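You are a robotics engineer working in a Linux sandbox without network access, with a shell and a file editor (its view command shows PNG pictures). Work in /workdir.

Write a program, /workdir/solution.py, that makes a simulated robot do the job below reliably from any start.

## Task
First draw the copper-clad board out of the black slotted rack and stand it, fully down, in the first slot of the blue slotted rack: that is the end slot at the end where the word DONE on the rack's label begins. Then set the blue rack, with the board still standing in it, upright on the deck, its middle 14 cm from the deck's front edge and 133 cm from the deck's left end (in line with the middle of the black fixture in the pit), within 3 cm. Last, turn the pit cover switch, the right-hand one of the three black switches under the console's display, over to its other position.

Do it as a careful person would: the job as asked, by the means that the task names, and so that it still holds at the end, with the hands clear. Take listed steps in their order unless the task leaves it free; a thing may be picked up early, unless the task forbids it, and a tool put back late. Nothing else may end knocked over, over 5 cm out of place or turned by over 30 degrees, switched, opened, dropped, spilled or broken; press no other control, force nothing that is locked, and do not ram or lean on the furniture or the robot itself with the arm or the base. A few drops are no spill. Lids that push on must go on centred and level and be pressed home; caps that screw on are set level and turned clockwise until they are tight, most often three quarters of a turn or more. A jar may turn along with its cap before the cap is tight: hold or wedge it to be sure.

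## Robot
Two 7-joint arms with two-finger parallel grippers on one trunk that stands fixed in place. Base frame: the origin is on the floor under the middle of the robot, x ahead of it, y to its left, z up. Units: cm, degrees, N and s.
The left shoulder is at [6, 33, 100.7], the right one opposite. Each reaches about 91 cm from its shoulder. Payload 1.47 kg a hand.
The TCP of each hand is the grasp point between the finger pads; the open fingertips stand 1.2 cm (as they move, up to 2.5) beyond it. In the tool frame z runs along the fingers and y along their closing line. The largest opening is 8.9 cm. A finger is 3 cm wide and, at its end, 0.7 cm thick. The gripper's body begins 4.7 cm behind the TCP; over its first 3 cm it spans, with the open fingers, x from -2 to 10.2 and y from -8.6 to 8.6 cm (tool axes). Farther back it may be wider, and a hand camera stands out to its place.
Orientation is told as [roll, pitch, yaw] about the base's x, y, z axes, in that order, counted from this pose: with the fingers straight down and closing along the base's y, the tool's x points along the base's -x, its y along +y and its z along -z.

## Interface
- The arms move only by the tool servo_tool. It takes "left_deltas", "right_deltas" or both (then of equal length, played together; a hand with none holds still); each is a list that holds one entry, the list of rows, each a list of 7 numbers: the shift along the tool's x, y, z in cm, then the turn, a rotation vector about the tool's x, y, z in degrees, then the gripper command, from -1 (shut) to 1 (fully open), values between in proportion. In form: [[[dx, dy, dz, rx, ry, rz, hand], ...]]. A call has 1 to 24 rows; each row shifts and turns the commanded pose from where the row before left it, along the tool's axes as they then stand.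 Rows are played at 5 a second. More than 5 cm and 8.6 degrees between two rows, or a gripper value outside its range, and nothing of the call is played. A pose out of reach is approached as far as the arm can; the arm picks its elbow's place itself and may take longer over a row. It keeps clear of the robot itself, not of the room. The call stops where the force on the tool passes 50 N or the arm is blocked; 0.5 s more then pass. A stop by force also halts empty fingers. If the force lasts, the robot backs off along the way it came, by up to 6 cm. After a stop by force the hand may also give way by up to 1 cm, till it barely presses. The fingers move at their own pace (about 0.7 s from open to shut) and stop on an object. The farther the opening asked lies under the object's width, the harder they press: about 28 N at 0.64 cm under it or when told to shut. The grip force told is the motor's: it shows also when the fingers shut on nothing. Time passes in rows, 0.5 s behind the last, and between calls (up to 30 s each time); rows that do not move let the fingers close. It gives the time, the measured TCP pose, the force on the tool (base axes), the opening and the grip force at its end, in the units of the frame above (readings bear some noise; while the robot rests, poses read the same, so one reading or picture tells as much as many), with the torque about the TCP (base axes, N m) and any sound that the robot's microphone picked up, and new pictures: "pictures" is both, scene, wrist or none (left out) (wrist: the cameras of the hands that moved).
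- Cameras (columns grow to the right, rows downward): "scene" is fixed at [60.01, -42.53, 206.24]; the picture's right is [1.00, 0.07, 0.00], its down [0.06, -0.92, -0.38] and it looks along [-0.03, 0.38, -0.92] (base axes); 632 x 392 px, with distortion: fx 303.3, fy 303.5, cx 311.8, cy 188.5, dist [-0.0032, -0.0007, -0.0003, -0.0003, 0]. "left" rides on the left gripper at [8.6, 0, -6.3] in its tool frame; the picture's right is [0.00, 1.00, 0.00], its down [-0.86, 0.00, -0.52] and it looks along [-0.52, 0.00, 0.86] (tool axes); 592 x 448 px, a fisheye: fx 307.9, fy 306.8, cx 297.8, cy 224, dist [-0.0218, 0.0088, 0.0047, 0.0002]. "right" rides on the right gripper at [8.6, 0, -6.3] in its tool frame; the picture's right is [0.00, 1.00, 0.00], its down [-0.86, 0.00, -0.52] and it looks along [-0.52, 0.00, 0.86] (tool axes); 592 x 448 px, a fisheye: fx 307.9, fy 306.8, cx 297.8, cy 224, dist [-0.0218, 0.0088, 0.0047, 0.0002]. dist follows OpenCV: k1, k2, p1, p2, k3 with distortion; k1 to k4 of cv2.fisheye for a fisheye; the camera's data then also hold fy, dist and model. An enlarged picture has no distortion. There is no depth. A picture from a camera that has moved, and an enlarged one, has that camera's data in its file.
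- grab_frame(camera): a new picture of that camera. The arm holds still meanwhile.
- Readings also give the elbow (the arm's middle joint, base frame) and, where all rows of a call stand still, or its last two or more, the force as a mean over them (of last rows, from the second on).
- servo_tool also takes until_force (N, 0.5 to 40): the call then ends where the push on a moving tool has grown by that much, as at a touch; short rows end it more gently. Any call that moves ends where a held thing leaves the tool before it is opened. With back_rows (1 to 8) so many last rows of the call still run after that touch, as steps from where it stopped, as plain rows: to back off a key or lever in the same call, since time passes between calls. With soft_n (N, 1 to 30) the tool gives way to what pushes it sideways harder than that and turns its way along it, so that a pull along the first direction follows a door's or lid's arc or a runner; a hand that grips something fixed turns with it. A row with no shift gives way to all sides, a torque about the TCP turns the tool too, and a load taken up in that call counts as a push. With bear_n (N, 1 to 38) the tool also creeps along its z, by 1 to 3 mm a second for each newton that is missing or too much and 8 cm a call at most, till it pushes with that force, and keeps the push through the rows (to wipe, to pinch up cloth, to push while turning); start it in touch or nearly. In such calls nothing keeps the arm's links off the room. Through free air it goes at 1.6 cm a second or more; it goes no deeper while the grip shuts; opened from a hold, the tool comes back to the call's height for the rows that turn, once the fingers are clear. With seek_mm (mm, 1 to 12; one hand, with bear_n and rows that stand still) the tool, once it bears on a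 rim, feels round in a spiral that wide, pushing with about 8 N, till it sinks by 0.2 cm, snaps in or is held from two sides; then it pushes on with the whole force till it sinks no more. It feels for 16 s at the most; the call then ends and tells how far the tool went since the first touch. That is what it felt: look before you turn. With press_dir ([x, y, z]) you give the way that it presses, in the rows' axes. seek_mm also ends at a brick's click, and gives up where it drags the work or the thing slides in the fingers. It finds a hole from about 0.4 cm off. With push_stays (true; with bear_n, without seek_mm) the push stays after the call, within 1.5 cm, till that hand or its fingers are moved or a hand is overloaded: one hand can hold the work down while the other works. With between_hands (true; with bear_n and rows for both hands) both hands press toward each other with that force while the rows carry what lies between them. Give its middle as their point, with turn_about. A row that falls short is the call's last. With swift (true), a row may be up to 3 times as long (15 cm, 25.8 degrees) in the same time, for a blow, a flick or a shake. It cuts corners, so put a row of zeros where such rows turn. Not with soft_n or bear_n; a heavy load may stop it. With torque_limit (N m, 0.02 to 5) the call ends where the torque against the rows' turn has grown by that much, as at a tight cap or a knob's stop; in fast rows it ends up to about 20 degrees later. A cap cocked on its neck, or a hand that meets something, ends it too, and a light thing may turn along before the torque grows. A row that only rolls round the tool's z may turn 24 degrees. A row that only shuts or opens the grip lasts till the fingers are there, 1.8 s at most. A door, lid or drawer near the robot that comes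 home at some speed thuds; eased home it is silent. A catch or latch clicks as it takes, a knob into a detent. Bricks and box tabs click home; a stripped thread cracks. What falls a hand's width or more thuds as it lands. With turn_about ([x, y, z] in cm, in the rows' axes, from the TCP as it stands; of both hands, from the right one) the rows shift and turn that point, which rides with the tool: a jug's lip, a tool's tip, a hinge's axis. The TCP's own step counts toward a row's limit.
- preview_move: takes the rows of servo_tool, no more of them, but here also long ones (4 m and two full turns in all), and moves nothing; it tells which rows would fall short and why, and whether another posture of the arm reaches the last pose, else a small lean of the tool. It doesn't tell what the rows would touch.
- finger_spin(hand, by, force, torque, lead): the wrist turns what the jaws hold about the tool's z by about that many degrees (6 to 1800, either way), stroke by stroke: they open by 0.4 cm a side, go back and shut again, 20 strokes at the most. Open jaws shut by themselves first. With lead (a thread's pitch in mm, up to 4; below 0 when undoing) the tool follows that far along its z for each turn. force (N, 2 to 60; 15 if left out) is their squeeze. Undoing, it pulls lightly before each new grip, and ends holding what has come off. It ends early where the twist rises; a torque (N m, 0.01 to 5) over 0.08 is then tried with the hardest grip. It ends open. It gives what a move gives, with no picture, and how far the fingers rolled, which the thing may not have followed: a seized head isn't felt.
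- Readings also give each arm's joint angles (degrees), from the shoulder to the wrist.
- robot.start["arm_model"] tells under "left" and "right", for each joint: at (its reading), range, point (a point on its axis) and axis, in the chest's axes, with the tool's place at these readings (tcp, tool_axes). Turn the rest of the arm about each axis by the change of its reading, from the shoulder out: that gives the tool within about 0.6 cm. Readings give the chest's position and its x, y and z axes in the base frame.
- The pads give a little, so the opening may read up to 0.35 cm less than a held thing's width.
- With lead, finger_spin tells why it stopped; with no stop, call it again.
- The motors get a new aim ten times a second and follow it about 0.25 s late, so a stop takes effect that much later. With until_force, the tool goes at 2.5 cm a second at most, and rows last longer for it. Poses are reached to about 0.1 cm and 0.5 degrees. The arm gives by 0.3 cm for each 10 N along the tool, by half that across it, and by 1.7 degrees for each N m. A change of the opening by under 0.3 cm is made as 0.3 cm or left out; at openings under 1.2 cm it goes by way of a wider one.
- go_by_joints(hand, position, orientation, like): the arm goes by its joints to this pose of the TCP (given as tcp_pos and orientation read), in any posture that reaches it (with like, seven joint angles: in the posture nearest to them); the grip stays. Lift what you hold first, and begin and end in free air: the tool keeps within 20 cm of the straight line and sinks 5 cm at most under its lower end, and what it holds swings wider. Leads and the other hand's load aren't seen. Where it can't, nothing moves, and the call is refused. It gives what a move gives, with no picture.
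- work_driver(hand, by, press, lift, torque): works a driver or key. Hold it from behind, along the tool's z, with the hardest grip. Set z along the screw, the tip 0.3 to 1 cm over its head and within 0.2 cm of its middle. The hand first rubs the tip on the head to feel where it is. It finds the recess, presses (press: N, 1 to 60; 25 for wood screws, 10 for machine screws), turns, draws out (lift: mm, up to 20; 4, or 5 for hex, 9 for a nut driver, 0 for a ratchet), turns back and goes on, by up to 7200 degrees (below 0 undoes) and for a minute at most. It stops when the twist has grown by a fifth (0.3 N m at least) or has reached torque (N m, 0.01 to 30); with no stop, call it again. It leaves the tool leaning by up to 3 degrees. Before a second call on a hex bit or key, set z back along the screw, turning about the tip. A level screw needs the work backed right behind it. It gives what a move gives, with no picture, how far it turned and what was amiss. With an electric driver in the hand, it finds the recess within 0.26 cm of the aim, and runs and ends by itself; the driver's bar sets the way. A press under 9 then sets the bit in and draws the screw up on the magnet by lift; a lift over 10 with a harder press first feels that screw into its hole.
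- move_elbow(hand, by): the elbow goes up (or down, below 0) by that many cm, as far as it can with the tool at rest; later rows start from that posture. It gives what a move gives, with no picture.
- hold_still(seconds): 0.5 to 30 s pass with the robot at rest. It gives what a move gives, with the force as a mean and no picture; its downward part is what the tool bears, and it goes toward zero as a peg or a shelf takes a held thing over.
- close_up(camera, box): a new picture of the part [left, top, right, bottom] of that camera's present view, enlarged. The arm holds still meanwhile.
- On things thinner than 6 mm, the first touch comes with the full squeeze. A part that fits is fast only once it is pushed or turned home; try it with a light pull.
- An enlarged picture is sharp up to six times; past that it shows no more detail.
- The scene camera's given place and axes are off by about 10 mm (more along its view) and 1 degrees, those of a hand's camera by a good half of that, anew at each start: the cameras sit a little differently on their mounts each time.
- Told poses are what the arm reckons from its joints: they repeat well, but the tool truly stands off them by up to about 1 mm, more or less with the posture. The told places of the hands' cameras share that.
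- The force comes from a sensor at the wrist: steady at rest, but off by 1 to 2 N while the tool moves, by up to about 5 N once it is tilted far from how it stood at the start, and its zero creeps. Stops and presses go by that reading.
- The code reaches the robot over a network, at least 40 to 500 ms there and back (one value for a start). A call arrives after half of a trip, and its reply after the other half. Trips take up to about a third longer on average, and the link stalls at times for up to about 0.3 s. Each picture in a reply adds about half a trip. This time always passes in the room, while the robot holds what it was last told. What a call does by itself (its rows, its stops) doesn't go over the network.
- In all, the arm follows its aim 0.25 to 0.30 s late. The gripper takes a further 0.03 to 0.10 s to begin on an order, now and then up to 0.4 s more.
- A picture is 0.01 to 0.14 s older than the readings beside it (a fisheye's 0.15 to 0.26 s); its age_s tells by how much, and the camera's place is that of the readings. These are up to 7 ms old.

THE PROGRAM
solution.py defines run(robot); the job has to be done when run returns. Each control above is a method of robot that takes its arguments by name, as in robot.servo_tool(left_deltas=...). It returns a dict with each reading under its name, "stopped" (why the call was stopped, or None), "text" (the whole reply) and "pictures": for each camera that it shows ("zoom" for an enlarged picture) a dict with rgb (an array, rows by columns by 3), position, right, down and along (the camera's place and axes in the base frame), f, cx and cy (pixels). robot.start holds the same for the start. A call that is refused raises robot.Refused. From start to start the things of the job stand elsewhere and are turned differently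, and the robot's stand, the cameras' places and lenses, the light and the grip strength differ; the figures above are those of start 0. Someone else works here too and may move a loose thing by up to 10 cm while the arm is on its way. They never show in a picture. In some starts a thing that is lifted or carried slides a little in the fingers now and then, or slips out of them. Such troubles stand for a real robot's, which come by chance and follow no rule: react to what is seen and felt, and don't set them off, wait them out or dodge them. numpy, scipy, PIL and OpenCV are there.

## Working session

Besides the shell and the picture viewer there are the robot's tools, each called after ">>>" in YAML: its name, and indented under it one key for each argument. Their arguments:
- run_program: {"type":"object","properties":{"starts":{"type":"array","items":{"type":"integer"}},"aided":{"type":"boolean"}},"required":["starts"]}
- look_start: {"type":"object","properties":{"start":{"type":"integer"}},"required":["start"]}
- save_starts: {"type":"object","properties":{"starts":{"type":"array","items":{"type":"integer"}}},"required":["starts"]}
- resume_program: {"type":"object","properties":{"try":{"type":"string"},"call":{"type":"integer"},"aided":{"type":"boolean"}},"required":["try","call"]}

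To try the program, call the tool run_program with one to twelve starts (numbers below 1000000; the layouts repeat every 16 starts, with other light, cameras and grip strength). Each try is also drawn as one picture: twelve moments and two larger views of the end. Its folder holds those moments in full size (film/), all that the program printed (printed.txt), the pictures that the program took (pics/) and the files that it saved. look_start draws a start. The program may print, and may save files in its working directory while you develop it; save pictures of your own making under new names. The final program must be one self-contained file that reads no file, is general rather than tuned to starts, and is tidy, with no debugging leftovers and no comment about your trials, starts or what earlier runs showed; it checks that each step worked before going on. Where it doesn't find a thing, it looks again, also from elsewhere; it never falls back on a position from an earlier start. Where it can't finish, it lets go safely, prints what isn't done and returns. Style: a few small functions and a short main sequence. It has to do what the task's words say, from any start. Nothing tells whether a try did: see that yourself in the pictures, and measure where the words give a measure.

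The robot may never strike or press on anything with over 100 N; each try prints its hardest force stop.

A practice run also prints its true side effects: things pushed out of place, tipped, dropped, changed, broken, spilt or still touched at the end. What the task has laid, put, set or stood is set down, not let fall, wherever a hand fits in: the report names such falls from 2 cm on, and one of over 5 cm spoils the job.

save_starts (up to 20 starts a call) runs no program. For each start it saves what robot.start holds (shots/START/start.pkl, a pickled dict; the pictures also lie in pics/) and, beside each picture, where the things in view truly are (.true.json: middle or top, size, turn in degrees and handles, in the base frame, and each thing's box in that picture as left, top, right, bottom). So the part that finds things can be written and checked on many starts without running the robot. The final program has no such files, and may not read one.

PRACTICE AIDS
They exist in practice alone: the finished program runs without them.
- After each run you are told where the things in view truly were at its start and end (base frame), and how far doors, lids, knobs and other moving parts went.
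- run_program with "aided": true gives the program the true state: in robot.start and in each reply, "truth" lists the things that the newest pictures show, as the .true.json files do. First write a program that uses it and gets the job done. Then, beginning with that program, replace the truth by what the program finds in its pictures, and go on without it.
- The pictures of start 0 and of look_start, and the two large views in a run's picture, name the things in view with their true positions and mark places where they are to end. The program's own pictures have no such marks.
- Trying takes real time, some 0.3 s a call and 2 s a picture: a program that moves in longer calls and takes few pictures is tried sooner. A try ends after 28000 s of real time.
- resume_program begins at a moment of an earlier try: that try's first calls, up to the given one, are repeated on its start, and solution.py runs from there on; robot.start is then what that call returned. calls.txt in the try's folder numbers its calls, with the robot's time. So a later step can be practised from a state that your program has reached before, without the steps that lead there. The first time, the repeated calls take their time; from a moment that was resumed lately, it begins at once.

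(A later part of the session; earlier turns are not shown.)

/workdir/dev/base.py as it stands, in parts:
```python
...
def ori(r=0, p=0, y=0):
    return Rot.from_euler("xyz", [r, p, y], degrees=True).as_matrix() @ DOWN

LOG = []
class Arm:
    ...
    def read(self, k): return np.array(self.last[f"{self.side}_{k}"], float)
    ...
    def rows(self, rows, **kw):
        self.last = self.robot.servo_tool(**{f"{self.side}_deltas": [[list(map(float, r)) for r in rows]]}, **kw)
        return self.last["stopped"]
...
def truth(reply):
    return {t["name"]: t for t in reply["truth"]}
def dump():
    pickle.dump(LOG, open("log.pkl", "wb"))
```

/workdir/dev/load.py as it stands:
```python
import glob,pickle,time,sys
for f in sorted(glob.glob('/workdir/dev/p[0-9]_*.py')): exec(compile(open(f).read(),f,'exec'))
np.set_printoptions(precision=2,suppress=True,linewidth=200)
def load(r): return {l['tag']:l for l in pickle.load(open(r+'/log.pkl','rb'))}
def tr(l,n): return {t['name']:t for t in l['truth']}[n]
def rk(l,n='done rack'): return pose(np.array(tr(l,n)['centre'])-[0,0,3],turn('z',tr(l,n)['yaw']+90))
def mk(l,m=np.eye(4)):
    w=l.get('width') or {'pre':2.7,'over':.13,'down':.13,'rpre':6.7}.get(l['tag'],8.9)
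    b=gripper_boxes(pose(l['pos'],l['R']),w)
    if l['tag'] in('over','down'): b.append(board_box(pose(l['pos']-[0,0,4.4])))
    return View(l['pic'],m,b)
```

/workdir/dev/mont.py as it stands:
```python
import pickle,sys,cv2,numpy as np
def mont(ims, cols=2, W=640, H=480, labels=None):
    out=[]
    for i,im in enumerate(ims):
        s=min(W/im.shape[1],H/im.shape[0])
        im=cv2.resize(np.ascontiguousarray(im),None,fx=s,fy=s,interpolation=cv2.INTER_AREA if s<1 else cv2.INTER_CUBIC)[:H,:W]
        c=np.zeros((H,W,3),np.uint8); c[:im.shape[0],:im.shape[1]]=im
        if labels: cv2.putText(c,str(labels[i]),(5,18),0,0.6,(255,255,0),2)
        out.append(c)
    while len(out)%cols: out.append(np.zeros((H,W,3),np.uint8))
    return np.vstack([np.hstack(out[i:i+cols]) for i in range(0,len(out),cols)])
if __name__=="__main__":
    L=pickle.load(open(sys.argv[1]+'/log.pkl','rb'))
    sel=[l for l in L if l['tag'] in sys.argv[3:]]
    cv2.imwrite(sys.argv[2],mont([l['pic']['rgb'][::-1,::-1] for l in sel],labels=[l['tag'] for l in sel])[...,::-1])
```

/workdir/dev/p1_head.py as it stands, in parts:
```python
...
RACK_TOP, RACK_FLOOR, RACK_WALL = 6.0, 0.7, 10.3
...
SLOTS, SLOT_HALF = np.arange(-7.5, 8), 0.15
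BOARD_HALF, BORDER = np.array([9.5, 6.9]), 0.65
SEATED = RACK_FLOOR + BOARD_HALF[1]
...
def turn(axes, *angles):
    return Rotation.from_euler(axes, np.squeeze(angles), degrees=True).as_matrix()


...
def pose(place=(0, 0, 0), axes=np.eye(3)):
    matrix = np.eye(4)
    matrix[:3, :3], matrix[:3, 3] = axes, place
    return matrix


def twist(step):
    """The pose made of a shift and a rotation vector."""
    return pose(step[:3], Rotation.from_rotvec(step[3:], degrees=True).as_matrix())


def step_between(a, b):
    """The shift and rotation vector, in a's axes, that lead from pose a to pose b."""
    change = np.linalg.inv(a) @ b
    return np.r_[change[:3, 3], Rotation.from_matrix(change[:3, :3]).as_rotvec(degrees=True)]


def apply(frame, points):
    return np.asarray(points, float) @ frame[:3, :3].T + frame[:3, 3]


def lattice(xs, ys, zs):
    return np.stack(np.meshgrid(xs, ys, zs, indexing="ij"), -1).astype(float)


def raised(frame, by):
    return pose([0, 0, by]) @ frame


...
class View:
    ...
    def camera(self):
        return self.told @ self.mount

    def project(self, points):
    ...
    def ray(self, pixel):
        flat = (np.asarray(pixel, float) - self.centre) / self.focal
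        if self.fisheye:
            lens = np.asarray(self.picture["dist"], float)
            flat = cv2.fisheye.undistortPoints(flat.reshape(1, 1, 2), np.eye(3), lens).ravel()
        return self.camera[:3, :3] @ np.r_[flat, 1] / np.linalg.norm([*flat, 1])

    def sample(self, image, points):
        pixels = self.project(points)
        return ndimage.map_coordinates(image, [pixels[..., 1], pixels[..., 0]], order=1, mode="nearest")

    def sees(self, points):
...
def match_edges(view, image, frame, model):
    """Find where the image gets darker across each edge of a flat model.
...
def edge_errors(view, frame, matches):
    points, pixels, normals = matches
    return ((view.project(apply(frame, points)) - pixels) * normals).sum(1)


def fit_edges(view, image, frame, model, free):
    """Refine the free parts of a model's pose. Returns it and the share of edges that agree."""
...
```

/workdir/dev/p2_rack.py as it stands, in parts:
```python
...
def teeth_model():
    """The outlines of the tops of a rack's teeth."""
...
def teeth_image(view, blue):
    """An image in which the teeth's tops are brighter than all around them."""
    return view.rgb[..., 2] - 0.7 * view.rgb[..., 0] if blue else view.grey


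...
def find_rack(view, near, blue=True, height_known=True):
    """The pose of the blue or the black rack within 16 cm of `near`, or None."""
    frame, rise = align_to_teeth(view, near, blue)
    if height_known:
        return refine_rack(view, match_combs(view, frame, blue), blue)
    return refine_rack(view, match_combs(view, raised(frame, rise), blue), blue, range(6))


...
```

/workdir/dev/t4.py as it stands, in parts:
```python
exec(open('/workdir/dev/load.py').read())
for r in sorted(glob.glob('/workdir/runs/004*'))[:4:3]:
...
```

```bash
cd /workdir; cat > dev/e5.py <<'EOF'
def spin(ax, a): return Rot.from_euler(ax, a, degrees=True).as_matrix()
def run(robot):
    L, R = Arm(robot, "left"), Arm(robot, "right")
    rack = np.array(truth(robot.start)["done rack"]["centre"]); CAM = np.array([8.6, 0, -6.3]); F = ori(0, 25, 180)
    R.last = robot.go_by_joints(hand="right", position=[40, -40, 118], orientation=[0, -10, 90], like=[-10, -10, 0, 90, 0, 90, 90])
    cmd = [rack + [0, 6, 33] - F @ CAM, F]
    L.last = robot.go_by_joints(hand="left", position=list(cmd[0]), orientation=[0, 25, 180], like=[30, 10, 0, 95, -15, 55, 35])
    def snap():
        L.snap(f"c{len(LOG)}"); LOG[-1].update(cmd=list(cmd), q=L.read("joint angles"), chest=(L.last["chest position"], L.last["chest axes"]), model=robot.start["arm_model"])
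    def go(pos, Q):
        p0, R0 = cmd
        rv = Rot.from_matrix(R0.T @ Q).as_rotvec(degrees=True)
        n = int(max(1, np.ceil(np.linalg.norm(pos - p0) / 2), np.ceil(np.linalg.norm(rv) / 6)))
        L.rows([[*((R0 @ Rot.from_rotvec(rv * i / n, degrees=True).as_matrix()).T @ (pos - p0) / n), *(rv / n), 1] for i in range(n)] + [[0] * 6 + [1]] * 2)
        cmd[:] = pos, Q; snap()
    snap()
    for o, Q in [([0, 1, 22], F), ([0, 3, 25], ori(0, 25, 145)), ([-9, 8, 26], ori(0, 40, 165)), ([-2, 10, 24], spin("x", -15) @ ori(0, 25, 195)), ([0, 7, 26], F), ([0, 7.03, 26], F), ([0, 7.06, 26], F), ([0, 7.12, 26], F), ([0, 7.06, 26], F), ([0, 7, 26], F), ([0, 7, 25], F), ([0, 7, 20], F), ([0, 6, 33], F)]:
        go(rack + o - Q @ CAM, Q)
    dump()
EOF
cat dev/base.py dev/e5.py > solution.py
cat > dev/t5.py <<'EOF'
exec(open('/workdir/dev/load.py').read())
for r in sorted(glob.glob('/workdir/runs/006*')):
    L=load(r); T=rk(L['c0']); tags=list(L); V=[mk(L[t]) for t in tags]
    S=[find_rack(v,T,True,False) for v in V]; md=teeth_model()
    Ms=[match_edges(v,teeth_image(v,True),s,md) for v,s in zip(V,S)]
    cm=[pose(*L[t]['cmd']) for t in tags]; rd=[pose(L[t]['pos'],L[t]['R']) for t in tags]; told=[v.told for v in V]
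    seat=np.linalg.inv(cm[0])@told[0]
    a=np.array([step_between(c,x) for c,x in zip(cm,rd)]); b=np.array([step_between(c,x@np.linalg.inv(seat)) for c,x in zip(cm,told)])
    print(r,'\nread-cmd',a.mean(0),a.std(0),'\ntold-cmd',b.std(0))
    if r.endswith('t0'): print(b)
    for name,P in (('cmd',[c@seat for c in cm]),('read',[c@seat for c in rd]),('told',told)):
        for v,p in zip(V,P): v.told=p
        def err(x):
            for v in V: v.mount=twist(x[:6])
            return [edge_errors(v,T@twist([*x[6:9],0,0,x[9]]),m) for v,m in zip(V,Ms)]
        f=least_squares(lambda x:np.concatenate(err(x)),np.zeros(10),loss='soft_l1')
        print(name,f.x,np.array([np.median(abs(e)) for e in err(f.x)]))
EOF
```

```text
(no output)
```

>>> run_program:
  starts: [0,2]
  aided: true

```text
start 0: the program ran to its end; ended at 39 s after 29 calls; force stops 0; side effects: none; picture: runs/006_start0/film.png
truly, at the start (base frame, cm): copper-clad board middle [65.0, 23.6, 93.7], turned -90.0 degrees; first slot of the done rack top [60.5, 0.2, 86.7], turned -90.0 degrees; done rack middle [60.5, -7.3, 89.0], turned -90.0 degrees; front deck top [55.0, -30.0, 86.0], turned -90.0 degrees; first cover switch middle [90.7, 5.0, 105.0], turned to 0.0 degrees (shut 0.0, open 60.0); first supply cupboard latch middle [44.3, -5.0, 79.1], turned to 0.0 degrees (shut 0.0, open 90.0)
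truly, at the end (base frame, cm): copper-clad board middle [65.0, 23.6, 93.7], turned -90.0 degrees; first slot of the done rack top [60.5, 0.2, 86.7], turned -90.0 degrees; done rack middle [60.5, -7.3, 89.0], turned -90.0 degrees; front deck top [55.0, -30.0, 86.0], turned -90.0 degrees; first cover switch middle [90.7, 5.0, 105.0], turned to 0.0 degrees (shut 0.0, open 60.0); waiting rack middle [65.0, 16.0, 89.0], turned -90.0 degrees; first stop button middle [90.0, 4.5, 95.2], slid to 0.0 (shut 0.0, open 0.5); first filter cupboard latch middle [44.3, -40.5, 79.1], turned to 0.0 degrees (shut 0.0, open 90.0); first vacuum switch middle [90.7, 15.0, 105.0], turned to 0.0 degrees (shut 0.0, open 60.0); first reset button middle [91.2, 11.0, 95.2], slid to -0.0 (shut 0.0, open 0.4); first start button middle [91.2, 17.0, 95.2], slid to -0.0 (shut 0.0, open 0.4); first pattern switch middle [90.7, 25.0, 105.0], turned to 0.0 degrees (shut 0.0, open 60.0)
truly, parts that move: first cover switch turns from 0 (shut) to 60 (open) degrees: 0 at the start, 0 to 0 on the way, 0 at the end; first supply cupboard latch turns from 0 (shut) to 90 (open) degrees: 0 at the start, 0 to 0 on the way, 0 at the end; first filter cupboard latch turns from 0 (shut) to 90 (open) degrees: 0 at the start, 0 to 0 on the way, 0 at the end; first stop button slides from 0 (shut) to 5 (open) mm: 0 at the start, 0 to 0 on the way, 0 at the end; first vacuum switch turns from 0 (shut) to 60 (open) degrees: 0 at the start, 0 to 0 on the way, 0 at the end; first reset button slides from 0 (shut) to 4 (open) mm: -0 at the start, -0 to -0 on the way, -0 at the end; first pattern switch turns from 0 (shut) to 60 (open) degrees: 0 at the start, 0 to 0 on the way, 0 at the end; first start button slides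 from 0 (shut) to 4 (open) mm: -0 at the start, -0 to -0 on the way, -0 at the end

start 2: the program ran to its end; ended at 37 s after 29 calls; force stops 0; side effects: none; picture: runs/006_start2/film.png
truly, at the start (base frame, cm): copper-clad board middle [60.0, 23.6, 93.7], turned -90.0 degrees; first slot of the done rack top [57.6, -2.7, 86.7], turned -90.0 degrees; done rack middle [57.6, -10.2, 89.0], turned -90.0 degrees; front deck top [50.0, -30.0, 86.0], turned -90.0 degrees; first cover switch middle [85.7, 5.0, 105.0], turned to 0.0 degrees (shut 0.0, open 60.0); waiting rack middle [60.0, 16.0, 89.0], turned -90.0 degrees
truly, at the end (base frame, cm): copper-clad board middle [60.0, 23.6, 93.7], turned -90.0 degrees; first slot of the done rack top [57.6, -2.7, 86.7], turned -90.0 degrees; done rack middle [57.6, -10.2, 89.0], turned -90.0 degrees; front deck top [50.0, -30.0, 86.0], turned -90.0 degrees; first cover switch middle [85.7, 5.0, 105.0], turned to 0.0 degrees (shut 0.0, open 60.0); waiting rack middle [60.0, 16.0, 89.0], turned -90.0 degrees; first stop button middle [85.0, 4.5, 95.2], slid to 0.0 (shut 0.0, open 0.5); first filter cupboard latch middle [39.3, -40.5, 79.1], turned to 0.0 degrees (shut 0.0, open 90.0); first vacuum switch middle [85.7, 15.0, 105.0], turned to 0.0 degrees (shut 0.0, open 60.0); first reset button middle [86.2, 11.0, 95.2], slid to -0.0 (shut 0.0, open 0.4); first start button middle [86.2, 17.0, 95.2], slid to -0.0 (shut 0.0, open 0.4); first pattern switch middle [85.7, 25.0, 105.0], turned to 0.0 degrees (shut 0.0, open 60.0)
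truly, parts that move: first cover switch turns from 0 (shut) to 60 (open) degrees: 0 at the start, 0 to 0 on the way, 0 at the end; first filter cupboard latch turns from 0 (shut) to 90 (open) degrees: 0 at the start, 0 to 0 on the way, 0 at the end; first supply cupboard latch turns from 0 (shut) to 90 (open) degrees: 0 at the start, 0 to 0 on the way, 0 at the end; first stop button slides from 0 (shut) to 5 (open) mm: 0 at the start, 0 to 0 on the way, 0 at the end; first vacuum switch turns from 0 (shut) to 60 (open) degrees: 0 at the start, 0 to 0 on the way, 0 at the end; first reset button slides from 0 (shut) to 4 (open) mm: -0 at the start, -0 to -0 on the way, -0 at the end; first start button slides from 0 (shut) to 4 (open) mm: -0 at the start, -0 to -0 on the way, -0 at the end; first pattern switch turns from 0 (shut) to 60 (open) degrees: 0 at the start, 0 to 0 on the way, 0 at the end
```

```bash
cd /workdir; python3 dev/t5.py
```

```text
/workdir/runs/006_start0 
read-cmd [ 0.02 -0.01 -0.02 -0.14 -0.05  0.01] [0.03 0.04 0.02 0.12 0.12 0.06] 
told-cmd [0.03 0.03 0.02 0.12 0.11 0.05]
[[ 0.   -0.    0.   -0.   -0.    0.  ]
 [ 0.06  0.05 -0.05 -0.05 -0.01  0.01]
 [ 0.01  0.09  0.    0.33 -0.05 -0.13]
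 [ 0.06  0.1  -0.04 -0.1  -0.37 -0.06]
 [ 0.01  0.1  -0.    0.05 -0.31  0.12]
 [ 0.06  0.06  0.01 -0.11 -0.26 -0.01]
 [ 0.06  0.09  0.01 -0.11 -0.26 -0.02]
 [ 0.06  0.12  0.01 -0.11 -0.27 -0.02]
 [ 0.06  0.11  0.   -0.13 -0.26 -0.02]
 [ 0.06  0.05  0.   -0.13 -0.27 -0.02]
 [ 0.05  0.1   0.04 -0.13 -0.25 -0.02]
 [ 0.05  0.09 -0.   -0.12 -0.26 -0.  ]
 [ 0.08  0.13 -0.01 -0.13 -0.26 -0.02]
 [-0.01  0.09  0.04 -0.11 -0.24 -0.04]]
cmd [-0.09  0.12 -0.47 -0.58  0.37 -0.7  -0.18 -0.06  0.19 -0.38] [0.61 0.55 0.34 0.33 0.23 0.19 0.29 0.52 0.24 0.46 0.17 0.21 0.27 0.5 ]
read [-0.04  0.   -0.27 -0.53  0.37 -1.3  -0.01 -0.11  0.03  0.16] [0.17 0.17 0.2  0.29 0.16 0.29 0.21 0.21 0.19 0.17 0.17 0.18 0.28 0.2 ]
told [-0.17  0.02 -0.22 -0.42  0.55 -1.08 -0.02 -0.15 -0.02  0.03] [0.2  0.15 0.19 0.23 0.2  0.23 0.28 0.26 0.24 0.26 0.24 0.13 0.26 0.21]
/workdir/runs/006_start2 
read-cmd [ 0.01 -0.02 -0.01 -0.   -0.07 -0.11] [0.04 0.03 0.02 0.09 0.08 0.17] 
told-cmd [0.04 0.04 0.03 0.09 0.08 0.17]
cmd [-0.15  0.12 -0.46 -0.1   0.34 -0.15  0.23 -0.07 -0.18  0.53] [0.29 0.33 0.4  0.82 0.73 0.24 0.42 0.22 0.4  0.22 0.23 0.28 0.27 0.24]
read [-0.08  0.37 -0.55  0.14  0.26  0.37  0.05 -0.12 -0.05  0.09] [0.25 0.24 0.17 0.19 0.2  0.14 0.19 0.29 0.19 0.19 0.12 0.13 0.21 0.22]
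told [-0.13  0.24 -0.43  0.01  0.27  0.38  0.1  -0.08 -0.11  0.01] [0.22 0.14 0.16 0.21 0.23 0.19 0.17 0.24 0.33 0.33 0.13 0.2  0.32 0.34]
```

```bash
cd /workdir; cat >> dev/p2_rack.py <<'EOF'
def blue_patch(view):
    """The middle of the largest blue patch in the picture, or None."""
    mask = cv2.morphologyEx(view.blue.astype(np.uint8), cv2.MORPH_CLOSE, np.ones((5, 5)))
    count, _, stats, middles = cv2.connectedComponentsWithStats(mask)
    if count < 2 or stats[1:, cv2.CC_STAT_AREA].max() < 400:
        return None
    return middles[1 + stats[1:, cv2.CC_STAT_AREA].argmax()]


def first_slot(view, rack):
    """The first slot's y in the blue rack: the end slot on the left of one who faces the label."""
    label = apply(rack, lattice(-RACK_WALL, np.linspace(-4, 4, 33), np.linspace(1.6, 2.8, 5)))
    faces_robot = view.sample(view.blue, label).mean() < 0.8
    view.share = view.sample(view.blue, label).mean()
    return SLOTS[-1] if faces_robot else SLOTS[0]


EOF
cat > dev/p3_find.py <<'EOF'
# ---------------------------------------------------------------- finding the board

def outline_model(inset, side):
    """A rectangle `inset` inside the board's rim, dark toward the outside (1) or inside (-1)."""
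    half_x, half_z = BOARD_HALF - inset
    edges = []
    for end, share in itertools.product((-1, 1), np.linspace(-0.9, 0.9, 16)):
        edges.append([[share * half_x, 0, end * half_z], [0, 0, end * side * 0.6]])
        edges.append([[end * half_x, 0, share * half_z], [end * side * 0.6, 0, 0]])
    return *np.array(edges).swapaxes(0, 1), [0, 1, 0]


def board_slot(view, rack):
    """The y in a rack of the slot over which the board's pale top edge shows, or None."""
    ys = np.arange(-105, 106) / 10
    points = apply(rack, lattice(np.linspace(-9, 9, 37), ys, SEATED + BOARD_HALF[1])[:, :, 0])
    shade = np.log(view.sample(view.rgb.min(2), points) + 10)
    sides = np.array([np.roll(shade, 5, 1), np.roll(shade, -5, 1)])
    ridge = np.clip(shade - sides.max(0), 0, 0.4) + np.clip(shade - sides.min(0), 0, 0.6)
    score = np.mean(ridge * view.sees(points), 0) * (abs(ys) < 10)
    view.share = score.max(), ys[score.argmax()], score[abs(ys - ys[score.argmax()]) > 0.7].max()
    return np.floor(ys[score.argmax()]) + 0.5 if score.max() > 0.45 else None


def fit_board_face(view, board, pivot_height):
    """From a view of its face: the board's pose after any sliding or turning in its plane."""
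    paleness = view.rgb.min(2)
    model = points, reaches, _ = outline_model(BORDER, -1)
    probes = np.array([points - reaches / 2, points + reaches / 2, points - 1.6 * reaches])[:, ::3]
    shade = np.log(cv2.GaussianBlur(paleness, (0, 0), 0.7) + 10)
    shifts = lattice(np.arange(-2, 2.1, 0.25), 0, np.arange(-5.5, 2, 0.25)).reshape(-1, 3)
    trials = []
    for angle in np.arange(-30, 31, 1.5):
        swing = pose([0, 0, pivot_height], turn("y", angle)) @ pose([0, 0, -pivot_height])
        probed = view.sample(shade, apply(board, apply(swing, probes)[:, None] + shifts[:, None]))
        score = np.clip(probed[0] - probed[1:], -0.3, 0.3).mean((0, 2))
        trials.append((score.max(), pose(shifts[score.argmax()]) @ swing))
    score, change = max(trials, key=lambda trial: trial[0])
    board, share = fit_edges(view, paleness, board @ change, model, [0, 2, 4])
    view.share = score, share
    return board if score > 0.1 and share > 0.4 else None


def fit_board_edge(view, board):
    """From the holding hand's camera: the board's pose refined across its plane."""
    side = -1 if apply(np.linalg.inv(board), view.camera[:3, 3])[1] > 0 else 1
    points = lattice(np.linspace(-9, 9, 120), side * BOARD_THICKNESS / 2, BOARD_HALF[1]).reshape(-1, 3)
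    model = points, np.tile([0, side * 0.25, 0], (len(points), 1)), [0, 0, 1]
    fitted, share = fit_edges(view, view.rgb[..., 0], board, model, [1, 5])
    change = abs(step_between(board, fitted))
    view.share = share
    return fitted if share > 0.4 and change[1] < 0.25 and change[5] < 1.2 else board


def lowest_corner(board):
    return apply(board, lattice([-BOARD_HALF[0], BOARD_HALF[0]], 0, -BOARD_HALF[1]))[..., 2].min()


def is_seated(board, rack):
    offset = step_between(raised(rack, SEATED), board)
    return abs(offset[2]) < 0.4 and abs(offset[4]) < 2.5


# ---------------------------------------------------------------- finding the deck and the switch

def first_line(view, frame, across, along):
    """The first long edge met going along a frame's x through `across`, and its strength."""
    points = apply(frame, lattice(across, along, 0)[:, :, 0])
    shade = np.log(view.sample(view.grey, points) + 10)
    slope = abs(ndimage.gaussian_filter(shade, (1.5, 1), order=(1, 0))) * view.sees(points)
    strength = np.percentile(slope, 30, axis=1)
    first = np.argmax(strength >= 0.5 * strength.max())
    peak = first + strength[first:first + 10].argmax()
    return across[peak], strength[peak] / (np.median(strength[strength > 0]) + 1e-4)


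def find_deck_corner(view, height):
    """The deck's front left corner (x to the back), from a camera above that part, or None."""
    below = [*view.camera[:2, 3], height]
    trials = []
    for yaw in np.arange(-12, 12.1, 0.2):
        frame = pose(below, turn("z", yaw))
        front, strength = first_line(view, frame, np.arange(18, -18, -0.1), np.arange(-35, 20, 0.5))
        trials.append((strength, frame @ pose([front, 0, 0])))
    front_strength, frame = max(trials, key=lambda trial: trial[0])
    sideways = frame @ pose(axes=turn("z", 90))
    end, end_strength = first_line(view, sideways, np.arange(0, 48, 0.1), np.arange(-16, -1, 0.25))
    view.share = front_strength, end_strength
    return frame @ pose([0, end, 0]) if min(front_strength, end_strength) > 6 else None


def dark_patches(grey, level):
    """Labels of the patches darker than a level, with their holes filled."""
    return ndimage.label(ndimage.binary_fill_holes(ndimage.binary_opening(grey < level)))


def switch_pixel(view, deck):
    """The pixel of the right-hand one of the three black switches under the display, or None."""
    ahead = pose(view.camera[:3, 3], deck[:3, :3])
    points = apply(ahead, lattice(300, np.arange(350, -350, -1), np.arange(0, -500, -1))[0].swapaxes(0, 1))
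    red, green, blue = (view.sample(view.rgb[..., k], points) for k in range(3))
    glow = (green > 1.4 * np.maximum(red, blue) + 10) & view.sees(points)
    words = ndimage.find_objects(ndimage.label(ndimage.maximum_filter(glow, (3, 15)))[0])
    if not words:
        return None
    rows, columns = max(words, key=lambda box: box[1].stop - box[1].start)
    width = columns.stop - columns.start
    under = np.s_[rows.stop:rows.stop + int(0.75 * width),
                  max(columns.start - width // 2, 0):columns.stop + width // 2]
    panel = np.max([red, green, blue], 0)[under]
    if panel.size < 400:
        return None
    patches, _ = dark_patches(panel, 0.5 * np.median(panel))
    knobs = []
    for label, box in enumerate(ndimage.find_objects(patches), 1):
        patch = patches[box] == label
        if 0.1 * width < min(patch.shape) and max(patch.shape) < 0.35 * width and patch.mean() > 0.45:
            knobs.append((patch.sum(), *ndimage.center_of_mass(patches == label)))
    if len(knobs) < 3:
        return None
    left, middle, right = sorted(np.array(sorted(knobs)[-3:])[:, 1:], key=lambda knob: knob[1])
    if np.linalg.norm(left + right - 2 * middle) > 0.1 * width:
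        return None
    return view.project(points[under][round(right[0]), round(right[1])])


def stripe_pixels(view):
    """The two ends of the white stripe on the switch that fills a close-up, or None."""
    grey = cv2.GaussianBlur(view.grey, (0, 0), 1.5)
    patches, count = dark_patches(grey, 0.6 * np.median(grey))
    if not count:
        return None
    height, width = grey.shape
    central = patches[height // 4:-height // 4, width // 4:-width // 4]
    knob = patches == 1 + np.bincount(central.ravel(), minlength=2)[1:].argmax()
    marks, count = ndimage.label(knob & (grey > (np.median(grey[knob]) + np.percentile(grey[knob], 99)) / 2))
    if not count:
        return None
    pixels = np.argwhere(marks == 1 + np.bincount(marks.ravel())[1:].argmax())[:, ::-1]
    if len(pixels) < 100:
        return None
    spread, axes = np.linalg.eigh(np.cov(pixels.T))
    half = axes[:, 1] * np.sqrt(3 * spread[1]) * -np.sign(axes[1, 1])
    return pixels.mean(0) + [-half, half] if spread[1] > 5 * spread[0] else None


def stripe_angle(view, ends, face):
    """The stripe's angle, clockwise from upright, on a plane (a frame with x as its normal)."""
    eye = apply(np.linalg.inv(face), view.camera[:3, 3])
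    low, high = (ray * -eye[0] / ray[0] for ray in (face[:3, :3].T @ view.ray(end) for end in ends))
    return np.degrees(np.arctan2(low[1] - high[1], high[2] - low[2]))


EOF
sed -i 's/^BOARD_HALF, BORDER = .*/BOARD_HALF, BOARD_THICKNESS, BORDER = np.array([9.5, 6.9]), 0.13, 0.65/' dev/p1_head.py
cat > dev/t6.py <<'EOF'
exec(open('/workdir/dev/load.py').read())
M=pickle.load(open('/tmp/mounts.pkl','rb')); A=np.array
for r in sorted(glob.glob('/workdir/runs/004*')):
    L=load(r); T=rk(L['c0']); m=M[r]; W=rk(L['board'],'waiting rack'); sw=A(tr(L['con1'],'first cover switch')['pivot']); print(r[-7:])
    for t in ('mid','board','pre'):
        v=mk(L[t],m); s=find_rack(v,pose([3,-5,0])@W,False); sh=v.share
        print('  ',t,None if s is None else (step_between(W,s)[[0,1,5]],round(sh,2),board_slot(v,s),A(v.share)),end='')
    v=mk(L['corner'],m); d=find_deck_corner(v,86); print('\n   deck',step_between(pose([sw[0]-50,sw[1]+95,86]),d)[[0,1,5]],A(v.share),end='')
    V=[mk(L[t],m) for t in('con1','con2')]; px=[switch_pixel(v,d) for v in V]
    print(' sw',[None if p is None else p-v.project(sw-[1,0,0]) for p,v in zip(px,V)],end='')
    v=mk(L['con3z'],m); e=stripe_pixels(v); print(round(stripe_angle(v,e,pose(sw-[2.7,0,0])),1))
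EOF
python3 dev/t6.py | sed 's/array//g; s/np.float64//g; s/  */ /g'
```

```text
_start0
 mid (([0.21, 0.15, 1.23]), (0.75), (7.5), ([0.94, 7.6 , 0.54])) board (([ 0.18, -0.17, 0.9 ]), (0.76), (7.5), ([0.6 , 7.6 , 0.53])) pre (([ 0.33, -0.13, 1.1 ]), (0.54), (7.5), ([0.98, 7.5 , 0.39]))
 deck [-1.68 0.13 1.8 ] [34.03 22.34] sw [([-0.75, -1.13]), ([ 1.3 , -0.61])]-30.9
start11
 mid (([ 0.14, 0.01, -0.06]), (0.77), (7.5), ([0.69, 7.6 , 0.64])) board (([ 0.23, 0.11, -0.01]), (0.73), (7.5), ([0.6 , 7.7 , 0.56])) pre (([ 0.19, 0.19, -0.11]), (0.57), (7.5), ([1. , 7.6, 0.4]))
 deck [-0.28 0.2 -0. ] [17.28 28.44] sw [None, ([-1.76, 1.43])]-30.1
start12
 mid (([0.19, 0.18, 0.63]), (0.7), (7.5), ([0.89, 7.6 , 0.49])) board (([0.07, 0.04, 0.53]), (0.66), (7.5), ([0.59, 7.6 , 0.57])) pre (([0.15, 0.06, 0.26]), (0.46), (7.5), ([0.96, 7.5 , 0.38]))
 deck [-1.16 4.6 1. ] [ 21.58 100.98] sw [([-1.98, -0.49]), ([-0.66, -0.12])]-30.0
_start2
 mid (([0.27, 0.04, 0.29]), (0.79), (7.5), ([0.87, 7.7 , 0.56])) board (([ 0.23, -0.01, 0.17]), (0.77), (7.5), ([0.6 , 7.7 , 0.54])) pre (([ 0.34, -0.06, 0.26]), (0.78), (7.5), ([0.99, 7.7 , 0.38]))
 deck [12.64 0.13 0.2 ] [ 6.92 60.01] sw [([-1.09, -0.34]), ([-0.36, 1.29])]-30.3
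_start3
 mid (([ 0.05, -0.01, -0.13]), (0.75), (7.5), ([0.95, 7.7 , 0.47])) board (([ 0.09, 0.01, -0.19]), (0.77), (7.5), ([0.61, 7.7 , 0.58])) pre (([ 0.03, 0. , -0.18]), (0.74), (7.5), ([0.98, 7.7 , 0.39]))
 deck [-0.47 -0.34 0.4 ] [12.82 29.84] sw [([0.59, 1.06]), ([0.78, 2.37])]-30.1
_start5
 mid (([ 0.12, 0.08, -0.05]), (0.77), (7.5), ([0.93, 7.7 , 0.47])) board (([ 0.09, 0.03, -0.15]), (0.76), (7.5), ([0.63, 7.7 , 0.58])) pre (([ 0.03, 0.11, -0.07]), (0.65), (7.5), ([1. , 7.7 , 0.39]))
 deck [10.14 6.51 6.4 ] [ 7.66 26.18] sw [([-0.09, 0.84]), ([0.4 , 2.58])]-30.0
_start7
 mid (([0.16, 0.1 , 0.36]), (0.76), (7.5), ([0.94, 7.7 , 0.39])) board (([0.13, 0.05, 0.31]), (0.78), (7.5), ([0.59, 7.7 , 0.52])) pre (([0.13, 0. , 0.42]), (0.76), (7.5), ([0.93, 7.7 , 0.38]))
 deck [-0.51 4.64 -0. ] [15.37 42.41] sw [([-0.92, 0.32]), ([-0.46, 1.93])]-30.4
_start9
 mid (([-0.05, 0.03, 0.02]), (0.77), (7.5), ([0.9 , 7.8 , 0.63])) board (([ 0. , -0.11, -0.25]), (0.77), (7.5), ([0.57, 7.8 , 0.57])) pre (([ 0. , 0.12, -0.5 ]), (0.74), (7.5), ([0.91, 7.7 , 0.41]))
 deck [-0.88 -0.04 0.2 ] [24.75 32.48] sw [([-0.48, -0.94]), ([2.81, 0.54])]-30.2
```

```bash
cd /workdir; cat > dev/t7.py <<'EOF'
exec(open('/workdir/dev/load.py').read())
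from mont import mont
M=pickle.load(open('/tmp/mounts.pkl','rb')); A=np.array; ims=[]; lab=[]
for r in sorted(glob.glob('/workdir/runs/004*'))[1:7]:
    L=load(r); m=M[r]; sw=A(tr(L['con1'],'first cover switch')['pivot']); v=mk(L['corner'],m)
    P=apply(pose([sw[0]-50,sw[1]+95,86]),lattice(np.arange(28,-8,-.125),np.arange(15,-65,-.125),0)[:,:,0])
    ims.append(np.dstack([v.sample(v.rgb[...,k],P) for k in range(3)]).astype(np.uint8)); lab.append(r[-7:])
cv2.imwrite('/tmp/a.png',mont(ims,2,640,290,lab)[...,::-1])
EOF
python3 dev/t7.py
```

```text
(no output)
```

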